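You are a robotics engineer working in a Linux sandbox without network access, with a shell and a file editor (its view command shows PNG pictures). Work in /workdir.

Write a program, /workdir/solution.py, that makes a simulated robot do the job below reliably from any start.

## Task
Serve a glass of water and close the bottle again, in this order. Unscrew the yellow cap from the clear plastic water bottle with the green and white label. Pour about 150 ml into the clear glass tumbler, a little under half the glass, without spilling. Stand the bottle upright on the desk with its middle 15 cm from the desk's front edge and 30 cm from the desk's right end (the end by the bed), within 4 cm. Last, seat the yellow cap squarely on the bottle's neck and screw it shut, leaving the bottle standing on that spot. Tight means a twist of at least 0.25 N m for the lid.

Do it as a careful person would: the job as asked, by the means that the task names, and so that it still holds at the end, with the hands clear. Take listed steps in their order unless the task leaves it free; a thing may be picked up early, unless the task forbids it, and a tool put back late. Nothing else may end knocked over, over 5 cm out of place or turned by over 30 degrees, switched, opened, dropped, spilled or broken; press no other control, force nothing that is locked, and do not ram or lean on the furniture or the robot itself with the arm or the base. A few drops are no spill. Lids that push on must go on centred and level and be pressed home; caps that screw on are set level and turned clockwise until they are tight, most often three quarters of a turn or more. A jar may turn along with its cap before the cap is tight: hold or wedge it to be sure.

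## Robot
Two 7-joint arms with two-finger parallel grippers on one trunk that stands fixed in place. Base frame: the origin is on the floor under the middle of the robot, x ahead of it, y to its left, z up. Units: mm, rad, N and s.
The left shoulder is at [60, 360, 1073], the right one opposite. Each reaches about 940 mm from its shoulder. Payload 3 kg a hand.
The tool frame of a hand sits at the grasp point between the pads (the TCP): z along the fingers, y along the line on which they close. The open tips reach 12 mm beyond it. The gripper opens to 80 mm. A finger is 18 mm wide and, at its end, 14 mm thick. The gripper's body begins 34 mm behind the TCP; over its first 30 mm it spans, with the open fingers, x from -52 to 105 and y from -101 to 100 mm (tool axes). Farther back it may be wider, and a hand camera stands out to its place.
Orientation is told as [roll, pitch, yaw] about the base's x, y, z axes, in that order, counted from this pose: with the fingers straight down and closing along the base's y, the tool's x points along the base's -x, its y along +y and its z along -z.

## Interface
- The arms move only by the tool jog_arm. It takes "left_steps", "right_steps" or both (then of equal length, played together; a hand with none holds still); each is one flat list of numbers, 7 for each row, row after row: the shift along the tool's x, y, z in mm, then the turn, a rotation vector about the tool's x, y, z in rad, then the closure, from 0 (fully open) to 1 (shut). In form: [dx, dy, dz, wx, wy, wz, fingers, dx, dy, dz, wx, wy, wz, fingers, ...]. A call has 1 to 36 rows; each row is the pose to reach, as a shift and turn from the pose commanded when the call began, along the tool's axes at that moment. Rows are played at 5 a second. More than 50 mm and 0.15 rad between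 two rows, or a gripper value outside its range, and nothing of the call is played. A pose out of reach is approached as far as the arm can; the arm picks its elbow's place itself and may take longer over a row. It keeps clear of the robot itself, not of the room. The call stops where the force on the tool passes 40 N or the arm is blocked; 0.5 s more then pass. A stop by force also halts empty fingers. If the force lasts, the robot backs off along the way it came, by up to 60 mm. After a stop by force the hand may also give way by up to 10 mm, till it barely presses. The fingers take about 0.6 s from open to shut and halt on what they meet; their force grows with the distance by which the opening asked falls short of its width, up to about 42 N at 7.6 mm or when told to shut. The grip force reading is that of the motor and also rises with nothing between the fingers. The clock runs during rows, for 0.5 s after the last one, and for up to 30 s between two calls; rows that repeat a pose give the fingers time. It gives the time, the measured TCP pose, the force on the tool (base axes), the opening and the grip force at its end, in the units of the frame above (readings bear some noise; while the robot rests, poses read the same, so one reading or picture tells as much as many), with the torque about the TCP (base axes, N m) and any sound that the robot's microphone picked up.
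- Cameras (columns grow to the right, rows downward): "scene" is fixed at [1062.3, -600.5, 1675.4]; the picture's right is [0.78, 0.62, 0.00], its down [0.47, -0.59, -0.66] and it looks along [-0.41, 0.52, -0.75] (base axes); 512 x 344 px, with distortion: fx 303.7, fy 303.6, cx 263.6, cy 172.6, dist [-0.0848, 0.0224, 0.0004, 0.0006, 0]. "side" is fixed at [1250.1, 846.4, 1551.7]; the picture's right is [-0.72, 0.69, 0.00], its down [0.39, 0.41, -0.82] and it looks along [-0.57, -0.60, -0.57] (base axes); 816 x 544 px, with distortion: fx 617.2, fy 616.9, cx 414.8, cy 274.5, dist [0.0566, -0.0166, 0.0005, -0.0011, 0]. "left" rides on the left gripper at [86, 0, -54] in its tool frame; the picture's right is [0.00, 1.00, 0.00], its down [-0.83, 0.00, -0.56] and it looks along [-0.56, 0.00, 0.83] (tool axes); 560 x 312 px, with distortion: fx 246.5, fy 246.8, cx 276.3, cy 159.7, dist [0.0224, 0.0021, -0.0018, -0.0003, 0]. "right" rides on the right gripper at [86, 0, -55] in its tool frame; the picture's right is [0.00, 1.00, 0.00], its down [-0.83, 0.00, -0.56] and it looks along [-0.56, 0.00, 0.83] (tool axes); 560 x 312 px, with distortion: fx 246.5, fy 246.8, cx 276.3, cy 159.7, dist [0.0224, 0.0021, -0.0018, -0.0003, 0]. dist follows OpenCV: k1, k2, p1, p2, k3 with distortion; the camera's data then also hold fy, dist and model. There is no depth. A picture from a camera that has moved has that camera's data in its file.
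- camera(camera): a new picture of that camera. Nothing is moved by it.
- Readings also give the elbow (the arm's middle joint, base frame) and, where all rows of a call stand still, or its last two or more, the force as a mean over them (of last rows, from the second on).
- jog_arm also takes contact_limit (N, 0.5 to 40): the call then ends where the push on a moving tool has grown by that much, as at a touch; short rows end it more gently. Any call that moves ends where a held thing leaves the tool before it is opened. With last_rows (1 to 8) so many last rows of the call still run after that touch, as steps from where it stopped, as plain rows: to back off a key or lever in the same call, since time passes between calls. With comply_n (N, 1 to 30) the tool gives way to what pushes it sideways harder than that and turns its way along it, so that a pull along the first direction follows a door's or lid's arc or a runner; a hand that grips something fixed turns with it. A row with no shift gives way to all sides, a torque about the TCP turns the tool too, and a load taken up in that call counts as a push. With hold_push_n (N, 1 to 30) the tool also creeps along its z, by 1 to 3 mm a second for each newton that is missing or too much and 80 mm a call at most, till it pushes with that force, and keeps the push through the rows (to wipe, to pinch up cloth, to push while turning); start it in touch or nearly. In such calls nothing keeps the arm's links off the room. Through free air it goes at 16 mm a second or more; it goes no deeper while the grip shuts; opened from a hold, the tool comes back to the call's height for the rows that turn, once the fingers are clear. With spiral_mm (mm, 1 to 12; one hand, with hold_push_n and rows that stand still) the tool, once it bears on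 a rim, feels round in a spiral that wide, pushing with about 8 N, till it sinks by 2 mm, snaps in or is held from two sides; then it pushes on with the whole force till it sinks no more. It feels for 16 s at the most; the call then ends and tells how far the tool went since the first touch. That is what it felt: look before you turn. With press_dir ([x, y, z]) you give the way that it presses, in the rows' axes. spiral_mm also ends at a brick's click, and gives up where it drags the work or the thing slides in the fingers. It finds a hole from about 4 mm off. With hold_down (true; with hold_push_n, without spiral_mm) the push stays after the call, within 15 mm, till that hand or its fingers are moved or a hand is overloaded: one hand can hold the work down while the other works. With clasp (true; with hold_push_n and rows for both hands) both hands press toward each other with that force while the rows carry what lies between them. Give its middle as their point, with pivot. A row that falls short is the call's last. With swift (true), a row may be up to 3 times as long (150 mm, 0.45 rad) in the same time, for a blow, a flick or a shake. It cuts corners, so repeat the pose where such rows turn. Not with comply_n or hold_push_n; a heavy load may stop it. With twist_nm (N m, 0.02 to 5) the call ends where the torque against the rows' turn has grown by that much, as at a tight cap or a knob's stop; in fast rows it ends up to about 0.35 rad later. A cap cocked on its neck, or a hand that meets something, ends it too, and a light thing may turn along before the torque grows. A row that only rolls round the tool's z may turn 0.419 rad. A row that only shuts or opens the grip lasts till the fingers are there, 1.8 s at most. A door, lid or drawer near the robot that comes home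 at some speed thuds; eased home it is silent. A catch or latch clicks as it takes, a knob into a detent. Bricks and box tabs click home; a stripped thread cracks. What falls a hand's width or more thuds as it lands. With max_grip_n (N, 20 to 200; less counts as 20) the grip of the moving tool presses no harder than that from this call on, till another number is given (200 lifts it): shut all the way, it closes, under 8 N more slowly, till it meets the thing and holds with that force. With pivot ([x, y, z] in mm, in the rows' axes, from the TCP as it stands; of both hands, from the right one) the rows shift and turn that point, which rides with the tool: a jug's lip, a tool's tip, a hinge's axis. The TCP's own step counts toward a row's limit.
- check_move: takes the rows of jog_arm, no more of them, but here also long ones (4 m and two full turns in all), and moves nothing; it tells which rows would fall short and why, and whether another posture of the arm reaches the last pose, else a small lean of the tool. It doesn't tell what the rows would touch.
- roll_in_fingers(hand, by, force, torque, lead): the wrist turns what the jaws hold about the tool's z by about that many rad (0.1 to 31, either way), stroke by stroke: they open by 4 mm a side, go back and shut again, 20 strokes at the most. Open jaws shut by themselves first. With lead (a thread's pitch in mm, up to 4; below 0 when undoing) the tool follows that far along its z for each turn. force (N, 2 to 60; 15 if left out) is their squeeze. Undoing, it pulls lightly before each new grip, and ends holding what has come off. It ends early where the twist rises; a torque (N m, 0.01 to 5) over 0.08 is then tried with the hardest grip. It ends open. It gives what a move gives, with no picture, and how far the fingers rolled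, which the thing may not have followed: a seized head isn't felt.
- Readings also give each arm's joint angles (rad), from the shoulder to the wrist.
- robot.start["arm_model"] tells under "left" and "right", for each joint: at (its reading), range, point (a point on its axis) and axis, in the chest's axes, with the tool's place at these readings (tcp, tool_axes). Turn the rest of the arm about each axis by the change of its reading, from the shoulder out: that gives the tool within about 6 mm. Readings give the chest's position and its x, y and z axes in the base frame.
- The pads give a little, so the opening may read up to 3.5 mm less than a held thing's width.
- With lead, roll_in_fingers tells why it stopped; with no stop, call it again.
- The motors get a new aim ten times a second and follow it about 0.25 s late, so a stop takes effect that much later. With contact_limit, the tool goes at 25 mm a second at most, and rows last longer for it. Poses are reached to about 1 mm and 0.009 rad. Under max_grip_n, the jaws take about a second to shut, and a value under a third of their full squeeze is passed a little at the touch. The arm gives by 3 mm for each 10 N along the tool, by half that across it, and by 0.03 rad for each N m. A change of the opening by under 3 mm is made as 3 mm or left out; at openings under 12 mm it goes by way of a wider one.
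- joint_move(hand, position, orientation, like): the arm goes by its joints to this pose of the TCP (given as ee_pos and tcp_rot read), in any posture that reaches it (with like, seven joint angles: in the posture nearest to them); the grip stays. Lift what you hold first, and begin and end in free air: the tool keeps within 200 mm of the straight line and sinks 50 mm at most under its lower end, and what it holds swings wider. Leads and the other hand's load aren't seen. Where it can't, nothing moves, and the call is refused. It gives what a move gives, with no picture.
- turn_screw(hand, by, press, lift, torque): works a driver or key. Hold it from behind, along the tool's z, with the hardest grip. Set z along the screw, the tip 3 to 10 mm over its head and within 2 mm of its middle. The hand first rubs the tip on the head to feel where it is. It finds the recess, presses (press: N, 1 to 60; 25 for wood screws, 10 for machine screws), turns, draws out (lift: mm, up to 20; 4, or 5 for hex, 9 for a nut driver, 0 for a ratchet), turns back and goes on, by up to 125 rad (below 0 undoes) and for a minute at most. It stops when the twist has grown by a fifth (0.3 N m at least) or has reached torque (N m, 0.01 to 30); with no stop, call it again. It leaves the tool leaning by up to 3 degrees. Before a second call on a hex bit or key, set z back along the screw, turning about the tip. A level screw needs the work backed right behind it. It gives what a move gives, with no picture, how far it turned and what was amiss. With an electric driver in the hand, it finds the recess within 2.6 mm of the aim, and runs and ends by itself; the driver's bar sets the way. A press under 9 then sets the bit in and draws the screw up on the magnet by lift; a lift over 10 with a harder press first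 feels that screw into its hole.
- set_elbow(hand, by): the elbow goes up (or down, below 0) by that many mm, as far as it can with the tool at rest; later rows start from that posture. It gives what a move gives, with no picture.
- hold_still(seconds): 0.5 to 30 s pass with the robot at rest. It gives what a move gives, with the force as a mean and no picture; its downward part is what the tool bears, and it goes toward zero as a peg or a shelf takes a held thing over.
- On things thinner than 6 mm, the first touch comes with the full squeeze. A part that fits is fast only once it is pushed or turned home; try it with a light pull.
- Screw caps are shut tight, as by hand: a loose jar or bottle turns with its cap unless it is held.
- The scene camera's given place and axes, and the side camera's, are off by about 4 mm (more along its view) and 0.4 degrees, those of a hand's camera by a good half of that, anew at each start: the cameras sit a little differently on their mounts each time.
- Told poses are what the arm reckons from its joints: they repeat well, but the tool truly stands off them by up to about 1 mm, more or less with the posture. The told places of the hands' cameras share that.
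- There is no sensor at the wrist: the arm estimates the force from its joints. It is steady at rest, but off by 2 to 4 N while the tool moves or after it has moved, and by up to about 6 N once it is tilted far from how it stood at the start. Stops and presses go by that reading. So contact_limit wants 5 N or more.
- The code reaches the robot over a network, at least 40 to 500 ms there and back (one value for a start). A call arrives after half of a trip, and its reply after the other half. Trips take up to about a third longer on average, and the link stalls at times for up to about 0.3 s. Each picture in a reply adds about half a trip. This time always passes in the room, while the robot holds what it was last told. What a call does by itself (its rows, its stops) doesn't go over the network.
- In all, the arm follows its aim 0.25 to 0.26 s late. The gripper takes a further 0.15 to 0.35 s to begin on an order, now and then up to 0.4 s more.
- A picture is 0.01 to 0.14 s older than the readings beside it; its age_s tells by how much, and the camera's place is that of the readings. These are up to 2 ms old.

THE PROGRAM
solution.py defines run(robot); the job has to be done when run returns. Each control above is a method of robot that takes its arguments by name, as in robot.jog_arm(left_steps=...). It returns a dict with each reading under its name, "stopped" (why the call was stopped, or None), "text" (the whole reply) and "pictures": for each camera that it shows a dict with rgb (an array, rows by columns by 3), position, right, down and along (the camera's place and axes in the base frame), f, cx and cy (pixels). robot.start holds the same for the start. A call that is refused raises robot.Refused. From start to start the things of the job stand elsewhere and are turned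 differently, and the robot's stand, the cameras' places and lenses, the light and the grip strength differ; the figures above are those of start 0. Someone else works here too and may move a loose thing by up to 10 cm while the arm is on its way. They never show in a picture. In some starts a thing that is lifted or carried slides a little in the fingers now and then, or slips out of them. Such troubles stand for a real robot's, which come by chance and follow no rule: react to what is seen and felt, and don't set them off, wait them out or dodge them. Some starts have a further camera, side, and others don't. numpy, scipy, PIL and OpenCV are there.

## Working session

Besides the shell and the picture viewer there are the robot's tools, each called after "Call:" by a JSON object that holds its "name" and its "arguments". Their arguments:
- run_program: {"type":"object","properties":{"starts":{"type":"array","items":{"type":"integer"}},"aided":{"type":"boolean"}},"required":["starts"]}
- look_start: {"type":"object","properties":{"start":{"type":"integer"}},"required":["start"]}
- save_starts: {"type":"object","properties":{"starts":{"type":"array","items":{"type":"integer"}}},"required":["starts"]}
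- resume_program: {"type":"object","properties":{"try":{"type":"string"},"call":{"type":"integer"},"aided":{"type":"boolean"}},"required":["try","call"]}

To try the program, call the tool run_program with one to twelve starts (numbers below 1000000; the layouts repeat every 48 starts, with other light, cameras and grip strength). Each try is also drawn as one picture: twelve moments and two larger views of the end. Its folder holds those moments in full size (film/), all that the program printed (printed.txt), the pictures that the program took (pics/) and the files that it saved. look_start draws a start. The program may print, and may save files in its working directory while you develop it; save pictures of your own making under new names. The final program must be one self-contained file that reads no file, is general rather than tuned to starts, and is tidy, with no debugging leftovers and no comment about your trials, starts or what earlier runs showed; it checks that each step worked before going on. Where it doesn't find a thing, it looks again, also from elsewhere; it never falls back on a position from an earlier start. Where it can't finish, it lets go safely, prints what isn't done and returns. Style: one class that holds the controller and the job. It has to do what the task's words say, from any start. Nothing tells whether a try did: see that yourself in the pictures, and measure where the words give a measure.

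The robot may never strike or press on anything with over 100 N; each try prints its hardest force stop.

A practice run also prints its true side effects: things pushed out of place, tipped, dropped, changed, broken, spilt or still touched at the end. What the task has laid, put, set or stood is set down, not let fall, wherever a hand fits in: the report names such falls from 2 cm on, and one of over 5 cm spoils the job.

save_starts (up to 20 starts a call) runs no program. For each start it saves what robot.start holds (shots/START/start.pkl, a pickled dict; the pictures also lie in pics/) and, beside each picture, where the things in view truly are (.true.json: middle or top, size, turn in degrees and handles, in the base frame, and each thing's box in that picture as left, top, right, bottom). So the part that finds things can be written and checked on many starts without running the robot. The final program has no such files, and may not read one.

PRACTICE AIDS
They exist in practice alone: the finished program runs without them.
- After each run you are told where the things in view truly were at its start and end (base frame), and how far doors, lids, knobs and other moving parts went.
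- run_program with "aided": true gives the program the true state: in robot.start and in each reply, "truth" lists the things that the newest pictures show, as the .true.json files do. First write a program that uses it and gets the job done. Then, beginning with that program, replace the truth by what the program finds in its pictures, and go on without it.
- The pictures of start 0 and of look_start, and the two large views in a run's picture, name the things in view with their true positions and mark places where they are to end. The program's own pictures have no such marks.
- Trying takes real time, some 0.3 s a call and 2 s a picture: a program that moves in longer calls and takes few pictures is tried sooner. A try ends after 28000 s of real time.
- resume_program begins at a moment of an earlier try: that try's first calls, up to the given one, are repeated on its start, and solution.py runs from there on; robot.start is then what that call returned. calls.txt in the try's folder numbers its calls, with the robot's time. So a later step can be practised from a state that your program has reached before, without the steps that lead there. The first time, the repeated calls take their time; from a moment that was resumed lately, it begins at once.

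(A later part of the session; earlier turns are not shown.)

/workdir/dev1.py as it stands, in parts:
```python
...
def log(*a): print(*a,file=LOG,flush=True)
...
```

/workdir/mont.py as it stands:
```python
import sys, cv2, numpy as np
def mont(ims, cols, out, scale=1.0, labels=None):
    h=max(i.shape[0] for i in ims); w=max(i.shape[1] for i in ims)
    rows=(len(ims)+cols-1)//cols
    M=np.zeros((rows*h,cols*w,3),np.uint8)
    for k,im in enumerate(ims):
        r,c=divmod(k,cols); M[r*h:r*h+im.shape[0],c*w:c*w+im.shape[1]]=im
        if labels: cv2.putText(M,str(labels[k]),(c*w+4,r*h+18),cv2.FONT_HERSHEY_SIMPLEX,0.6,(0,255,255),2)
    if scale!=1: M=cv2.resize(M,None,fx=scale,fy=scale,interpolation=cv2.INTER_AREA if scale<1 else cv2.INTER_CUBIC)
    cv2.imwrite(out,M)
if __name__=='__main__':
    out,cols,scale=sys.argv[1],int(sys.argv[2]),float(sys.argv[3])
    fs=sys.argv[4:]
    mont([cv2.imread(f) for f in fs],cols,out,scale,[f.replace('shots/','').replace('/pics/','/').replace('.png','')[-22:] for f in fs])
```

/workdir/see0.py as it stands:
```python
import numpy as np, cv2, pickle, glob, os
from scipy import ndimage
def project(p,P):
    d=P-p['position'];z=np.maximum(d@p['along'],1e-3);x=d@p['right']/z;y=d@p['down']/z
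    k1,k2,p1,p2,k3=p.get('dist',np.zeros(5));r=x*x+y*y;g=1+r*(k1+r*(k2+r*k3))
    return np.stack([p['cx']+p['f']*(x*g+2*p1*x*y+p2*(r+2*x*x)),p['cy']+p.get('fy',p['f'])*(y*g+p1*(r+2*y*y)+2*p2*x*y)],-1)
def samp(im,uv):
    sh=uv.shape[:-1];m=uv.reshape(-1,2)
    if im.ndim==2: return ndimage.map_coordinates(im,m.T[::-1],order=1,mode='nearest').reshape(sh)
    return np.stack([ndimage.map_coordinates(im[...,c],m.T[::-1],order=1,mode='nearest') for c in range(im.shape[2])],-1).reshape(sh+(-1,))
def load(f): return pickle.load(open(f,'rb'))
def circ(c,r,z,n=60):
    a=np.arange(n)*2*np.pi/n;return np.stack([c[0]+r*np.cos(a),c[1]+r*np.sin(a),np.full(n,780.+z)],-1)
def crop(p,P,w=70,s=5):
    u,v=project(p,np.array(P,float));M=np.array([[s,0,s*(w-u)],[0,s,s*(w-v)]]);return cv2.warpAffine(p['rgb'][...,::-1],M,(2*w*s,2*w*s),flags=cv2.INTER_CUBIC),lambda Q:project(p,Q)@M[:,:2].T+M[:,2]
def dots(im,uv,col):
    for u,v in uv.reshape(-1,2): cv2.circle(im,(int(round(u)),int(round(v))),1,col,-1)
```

View /workdir/view/a.png

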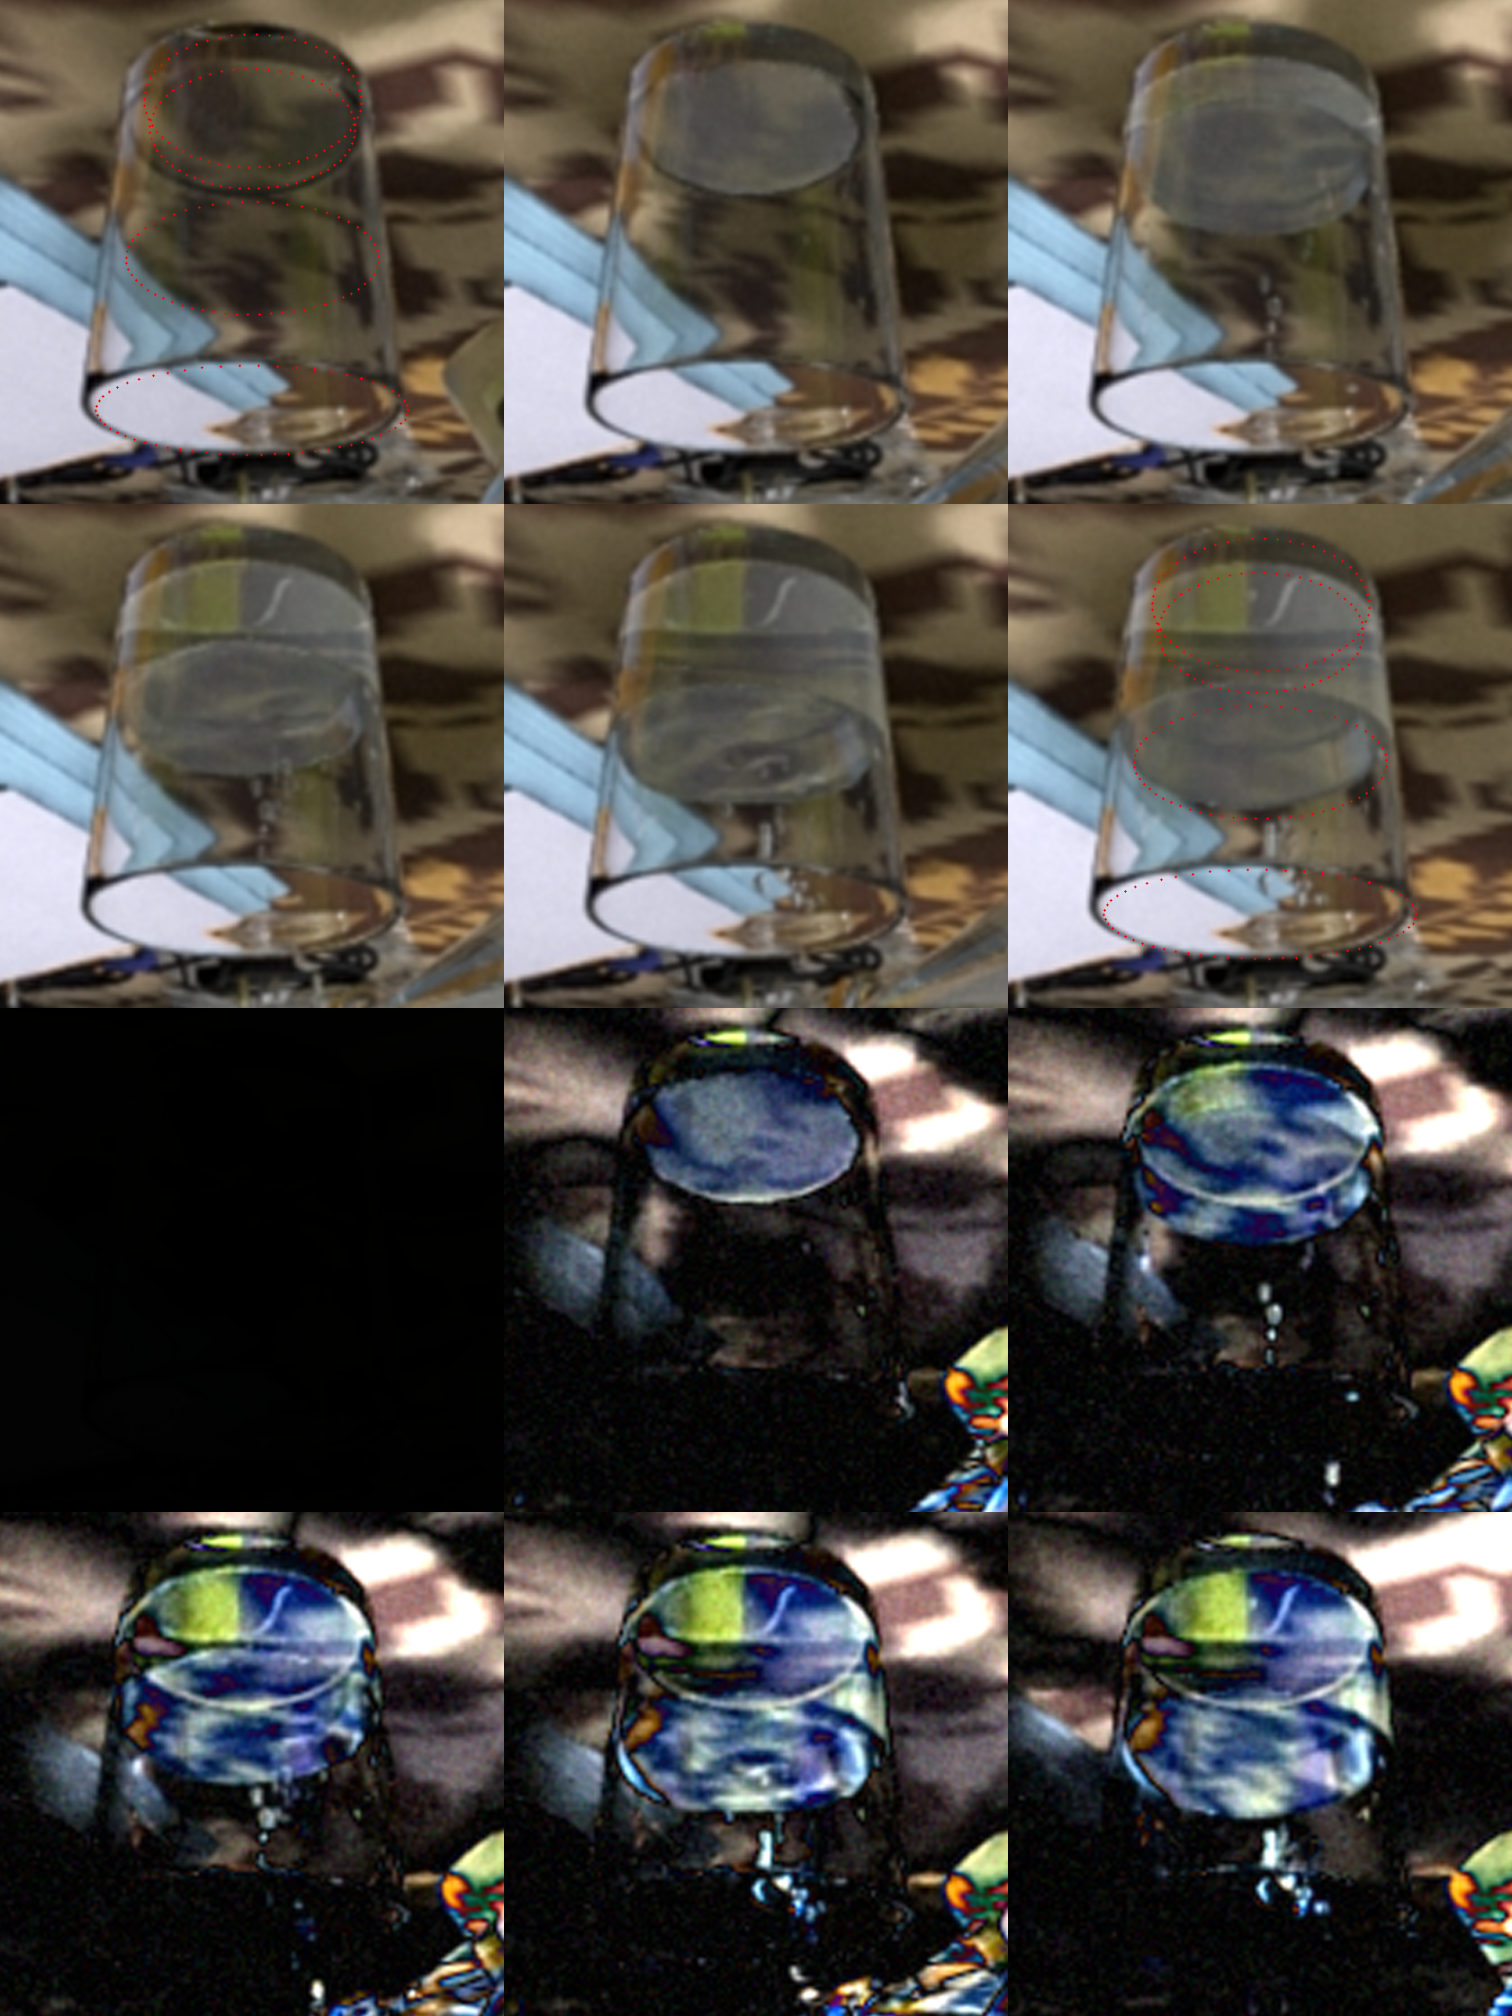

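```bash
cd /workdir && cat >> see0.py <<'E'
def wall_map(p,g):
    b=np.arctan2(*(g[:2]-p['position'][:2])[::-1]);a=b+np.radians(np.linspace(-50,50,41));h=np.arange(0,76,0.5)[:,None]
    r=29.5+(h-9)*0.095
    P=np.stack(np.broadcast_arrays(g[0]+r*np.cos(a),g[1]+r*np.sin(a),780+h),-1)
    return h[:,0],samp(np.log(cv2.GaussianBlur(p['rgb'].astype(np.float32),(0,0),0.7)+25),project(p,P))
E
python3 - <<'E'
from see0 import *
from mont import mont
import matplotlib
E
python3 - <<'E'
from see0 import *
from mont import mont
np.set_printoptions(precision=0,suppress=True,linewidth=250)
print(sorted(os.listdir('runs/006_start5')))
sets=[(sorted(glob.glob('runs/009_start0/0*_m_right.pkl')),np.array([823.,-245])),]
d=load('runs/006_start5/m62_right.pkl');print(d.keys())
import json
t=json.load(open(glob.glob('shots/5/pics/*right.true.json')[0]));print([x for x in (t if isinstance(t,list) else t['things']) if x['name']=='tumbler'])
E
```

```text
['a_left.pkl', 'c_left.pkl', 'calls.txt', 'e_right.pkl', 'film', 'film.png', 'h0_right.pkl', 'i_left.pkl', 'i_right.pkl', 'j_right.pkl', 'k_right.pkl', 'l_right.pkl', 'm62_right.pkl', 'm64_right.pkl', 'm66_right.pkl', 'm68_right.pkl', 'm70_right.pkl', 'm72_right.pkl', 'm74_right.pkl', 'm76_right.pkl', 'm78_right.pkl', 'm80_right.pkl', 'm82_right.pkl', 'm84_right.pkl', 'm86_right.pkl', 'm88_right.pkl', 'n_right.pkl', 'pics', 'printed.txt', 'solution.py']
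dict_keys(['pic', 'st', 'truth'])
[{'name': 'tumbler', 'centre': [720.0, -20.0, 826.0], 'size': [80.0, 78.0, 92.0], 'yaw': -111.0, 'tilt': 0, 'foot_top_z': [780.0, 872.0], 'box': [310, 138, 356, 195]}]Traceback (most recent call last):
  File "<stdin>", line 3, in <module>
ModuleNotFoundError: No module named 'matplotlib'
```

```bash
cd /workdir && cat > t2.py <<'E'
from see0 import *
from mont import mont
np.set_printoptions(precision=0,suppress=True,linewidth=250)
sets=[(sorted(glob.glob('runs/009_start0/0*_m_right.pkl')),np.array([823.,-245])),(sorted(glob.glob('runs/006_start5/m??_right.pkl')),np.array([720.,-20]))]
ims=[]
for fs,g in sets:
    h,ref=wall_map(load(fs[0])['pic'],g)
    for f in fs[1:]:
        h,cur=wall_map(load(f)['pic'],g);R=cur-ref
        step=np.linalg.norm(R[4:]-R[:-4],axis=-1);prof=np.median(step,1)
        print(f[-16:-9],(prof[12::3]*100))
        ims.append(cv2.resize(np.clip(128+R[::-1,:,::-1]*250,0,255).astype(np.uint8),None,fx=3,fy=3))
print('       ',h[2:-2][12::3])
mont(ims,12,'view/a.png')
E
python3 t2.py
```

```text
/023_m_ [2. 2. 4. 2. 3. 2. 2. 2. 3. 2. 2. 2. 2. 2. 2. 2. 2. 2. 2. 2. 2. 2. 2. 2. 2. 2. 2. 2. 2. 2. 2. 1. 1. 1. 2. 1. 3. 2. 2. 3. 2. 2. 1. 1. 1. 1.]
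/024_m_ [1. 2. 4. 4. 3. 2. 2. 2. 2. 2. 2. 2. 3. 3. 3. 2. 2. 2. 2. 2. 2. 2. 2. 2. 2. 2. 2. 3. 2. 2. 3. 1. 1. 1. 2. 2. 2. 2. 3. 2. 2. 2. 2. 1. 1. 1.]
/025_m_ [2. 2. 5. 6. 4. 3. 2. 3. 3. 4. 4. 4. 3. 2. 2. 2. 2. 4. 2. 2. 2. 2. 2. 2. 2. 2. 3. 5. 3. 4. 3. 2. 2. 2. 2. 2. 2. 3. 3. 2. 2. 1. 1. 1. 1. 1.]
/026_m_ [2. 2. 5. 7. 4. 3. 2. 3. 3. 4. 4. 4. 2. 2. 3. 2. 2. 2. 2. 2. 2. 2. 2. 2. 2. 3. 3. 6. 3. 4. 5. 2. 2. 1. 2. 2. 2. 3. 3. 3. 3. 2. 2. 2. 1. 1.]
/027_m_ [2. 3. 5. 6. 4. 3. 3. 3. 4. 3. 3. 4. 3. 2. 3. 3. 2. 2. 2. 2. 2. 2. 2. 2. 2. 2. 3. 5. 3. 3. 4. 2. 2. 1. 2. 2. 3. 2. 5. 3. 2. 2. 2. 1. 1. 1.]
/028_m_ [1. 2. 5. 6. 4. 4. 2. 3. 3. 4. 4. 3. 3. 2. 2. 2. 2. 2. 2. 2. 2. 2. 2. 3. 2. 2. 3. 3. 4. 2. 3. 2. 2. 1. 2. 3. 2. 2. 4. 4. 3. 2. 1. 2. 1. 1.]
/029_m_ [14. 12. 41. 47. 25.  3.  3.  3.  3.  4.  4.  3.  4.  3.  3.  2.  2.  2.  2.  2.  2.  2.  2.  2.  2.  3.  3.  5.  5.  2.  3.  2.  2.  1.  2.  2.  3.  2.  5.  4.  2.  2.  2.  2.  1.  1.]
/030_m_ [15. 30. 12. 24. 23.  9.  8.  6.  6.  8.  8. 12. 21. 13.  4.  3.  2.  3.  3.  3.  2.  3.  2.  2.  3.  3.  2.  5.  5.  3.  4.  3.  2.  2.  2.  2.  3.  4.  5.  3.  3.  2.  2.  2.  1.  1.]
/031_m_ [15. 39. 13. 18. 15. 16. 11. 11.  8.  9. 10.  6.  5.  8. 10.  7. 10.  7. 15. 17. 16.  9.  4.  4.  4.  5.  4.  6. 10.  4.  4.  3.  3.  1.  3.  2.  4.  4.  5.  4.  3.  2.  2.  2.  1.  1.]
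/032_m_ [16. 34. 13. 18. 20. 14. 13.  5.  8.  8. 12. 10. 12. 14.  5.  9.  8.  7. 13. 12. 14. 16. 14. 11. 21. 23. 24. 21. 10.  5.  4.  3.  3.  2.  2.  3.  7.  7.  5.  6.  5.  4.  3.  2.  2.  2.]
t5/m64_ [1. 1. 1. 1. 1. 2. 1. 2. 2. 2. 2. 2. 2. 2. 2. 1. 2. 1. 1. 2. 1. 2. 1. 2. 1. 1. 1. 1. 1. 1. 1. 1. 1. 1. 1. 1. 1. 1. 1. 1. 1. 1. 1. 1. 1. 1.]
t5/m66_ [1. 1. 1. 2. 2. 2. 2. 2. 2. 2. 2. 2. 2. 2. 2. 2. 2. 2. 2. 1. 1. 1. 1. 2. 1. 1. 1. 1. 1. 1. 1. 1. 1. 1. 1. 1. 1. 1. 1. 1. 1. 1. 1. 1. 1. 1.]
t5/m68_ [1. 1. 1. 2. 2. 3. 3. 2. 2. 2. 2. 2. 2. 2. 2. 1. 2. 2. 2. 1. 2. 2. 1. 2. 1. 1. 1. 1. 1. 1. 1. 1. 1. 1. 1. 1. 1. 1. 1. 1. 1. 1. 1. 1. 1. 1.]
t5/m70_ [1. 1. 1. 2. 2. 3. 1. 2. 2. 2. 2. 2. 2. 2. 2. 2. 2. 2. 2. 2. 2. 2. 1. 1. 2. 1. 2. 1. 1. 1. 1. 1. 1. 1. 1. 1. 1. 1. 1. 1. 1. 1. 1. 1. 1. 1.]
t5/m72_ [1. 1. 2. 2. 5. 3. 2. 2. 3. 2. 2. 2. 2. 2. 2. 2. 2. 2. 2. 2. 2. 2. 1. 1. 2. 1. 1. 1. 1. 1. 1. 1. 1. 1. 1. 1. 1. 1. 1. 1. 1. 1. 1. 1. 1. 1.]
t5/m74_ [1. 1. 2. 3. 3. 3. 2. 2. 2. 2. 2. 2. 2. 2. 2. 1. 2. 2. 2. 2. 2. 1. 1. 2. 1. 2. 1. 1. 1. 1. 1. 1. 1. 1. 1. 1. 1. 1. 1. 1. 1. 1. 1. 1. 1. 1.]
t5/m76_ [2. 1. 2. 4. 4. 2. 2. 2. 2. 3. 2. 2. 2. 2. 2. 1. 2. 2. 2. 2. 2. 2. 2. 2. 2. 1. 2. 1. 1. 1. 1. 1. 1. 1. 1. 1. 1. 1. 1. 1. 1. 1. 1. 1. 1. 1.]
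t5/m78_ [ 2.  2.  3. 21. 24. 27. 13. 46. 35.  8.  5.  4.  6.  6.  5.  3.  3.  2.  2.  2.  1.  2.  2.  2.  2.  1.  1.  1.  1.  1.  1.  1.  1.  1.  1.  1.  1.  1.  1.  1.  1.  1.  1.  1.  1.  1.]
t5/m80_ [ 3.  2.  2. 20. 28. 35. 35. 15. 37. 19.  7.  7. 28. 42. 22.  2.  2.  3.  2.  2.  1.  2.  1.  2.  1.  2.  1.  1.  1.  1.  1.  1.  1.  1.  1.  1.  1.  1.  1.  1.  1.  1.  1.  1.  1.  1.]
t5/m82_ [ 7. 21. 44. 16. 36. 47. 40. 31. 22. 15.  7. 20. 23. 10. 22. 12. 14. 18. 11. 37. 47. 27. 23.  7.  3.  3.  2.  2.  2.  1.  1.  1.  1.  1.  1.  1.  1.  1.  1.  1.  1.  1.  1.  1.  1.  1.]
t5/m84_ [ 8. 18. 42. 17. 35. 47. 36. 20. 46. 28. 12. 24. 31. 10. 19. 31. 42. 39.  9. 25. 18. 16.  7. 17. 13. 17. 49. 34. 21.  3.  2.  1.  1.  1.  1.  1.  1.  1.  1.  1.  1.  1.  1.  1.  1.  1.]
t5/m86_ [ 9. 18. 44. 17. 35. 46. 37. 20. 46. 28. 12. 25. 35.  8. 25. 14. 14. 16. 14. 17. 22. 18. 23. 43. 19. 12. 17. 24. 10.  9.  6.  6.  7. 19. 37. 13. 16.  3.  2.  2.  2.  1.  1.  1.  1.  1.]
t5/m88_ [ 8. 18. 44. 21. 38. 46. 38. 21. 46. 28. 11. 23. 35.  8. 26. 14. 13. 15. 12. 19. 23. 21. 17. 51. 33. 14. 26. 38.  9.  6.  9.  4.  3. 10. 20. 14. 38. 30.  9.  5.  8. 28. 24. 20.  6.  1.]
        [ 7.  8. 10. 12. 13. 14. 16. 18. 19. 20. 22. 24. 25. 26. 28. 30. 31. 32. 34. 36. 37. 38. 40. 42. 43. 44. 46. 48. 49. 50. 52. 54. 55. 56. 58. 60. 61. 62. 64. 66. 67. 68. 70. 72. 73. 74.]
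```

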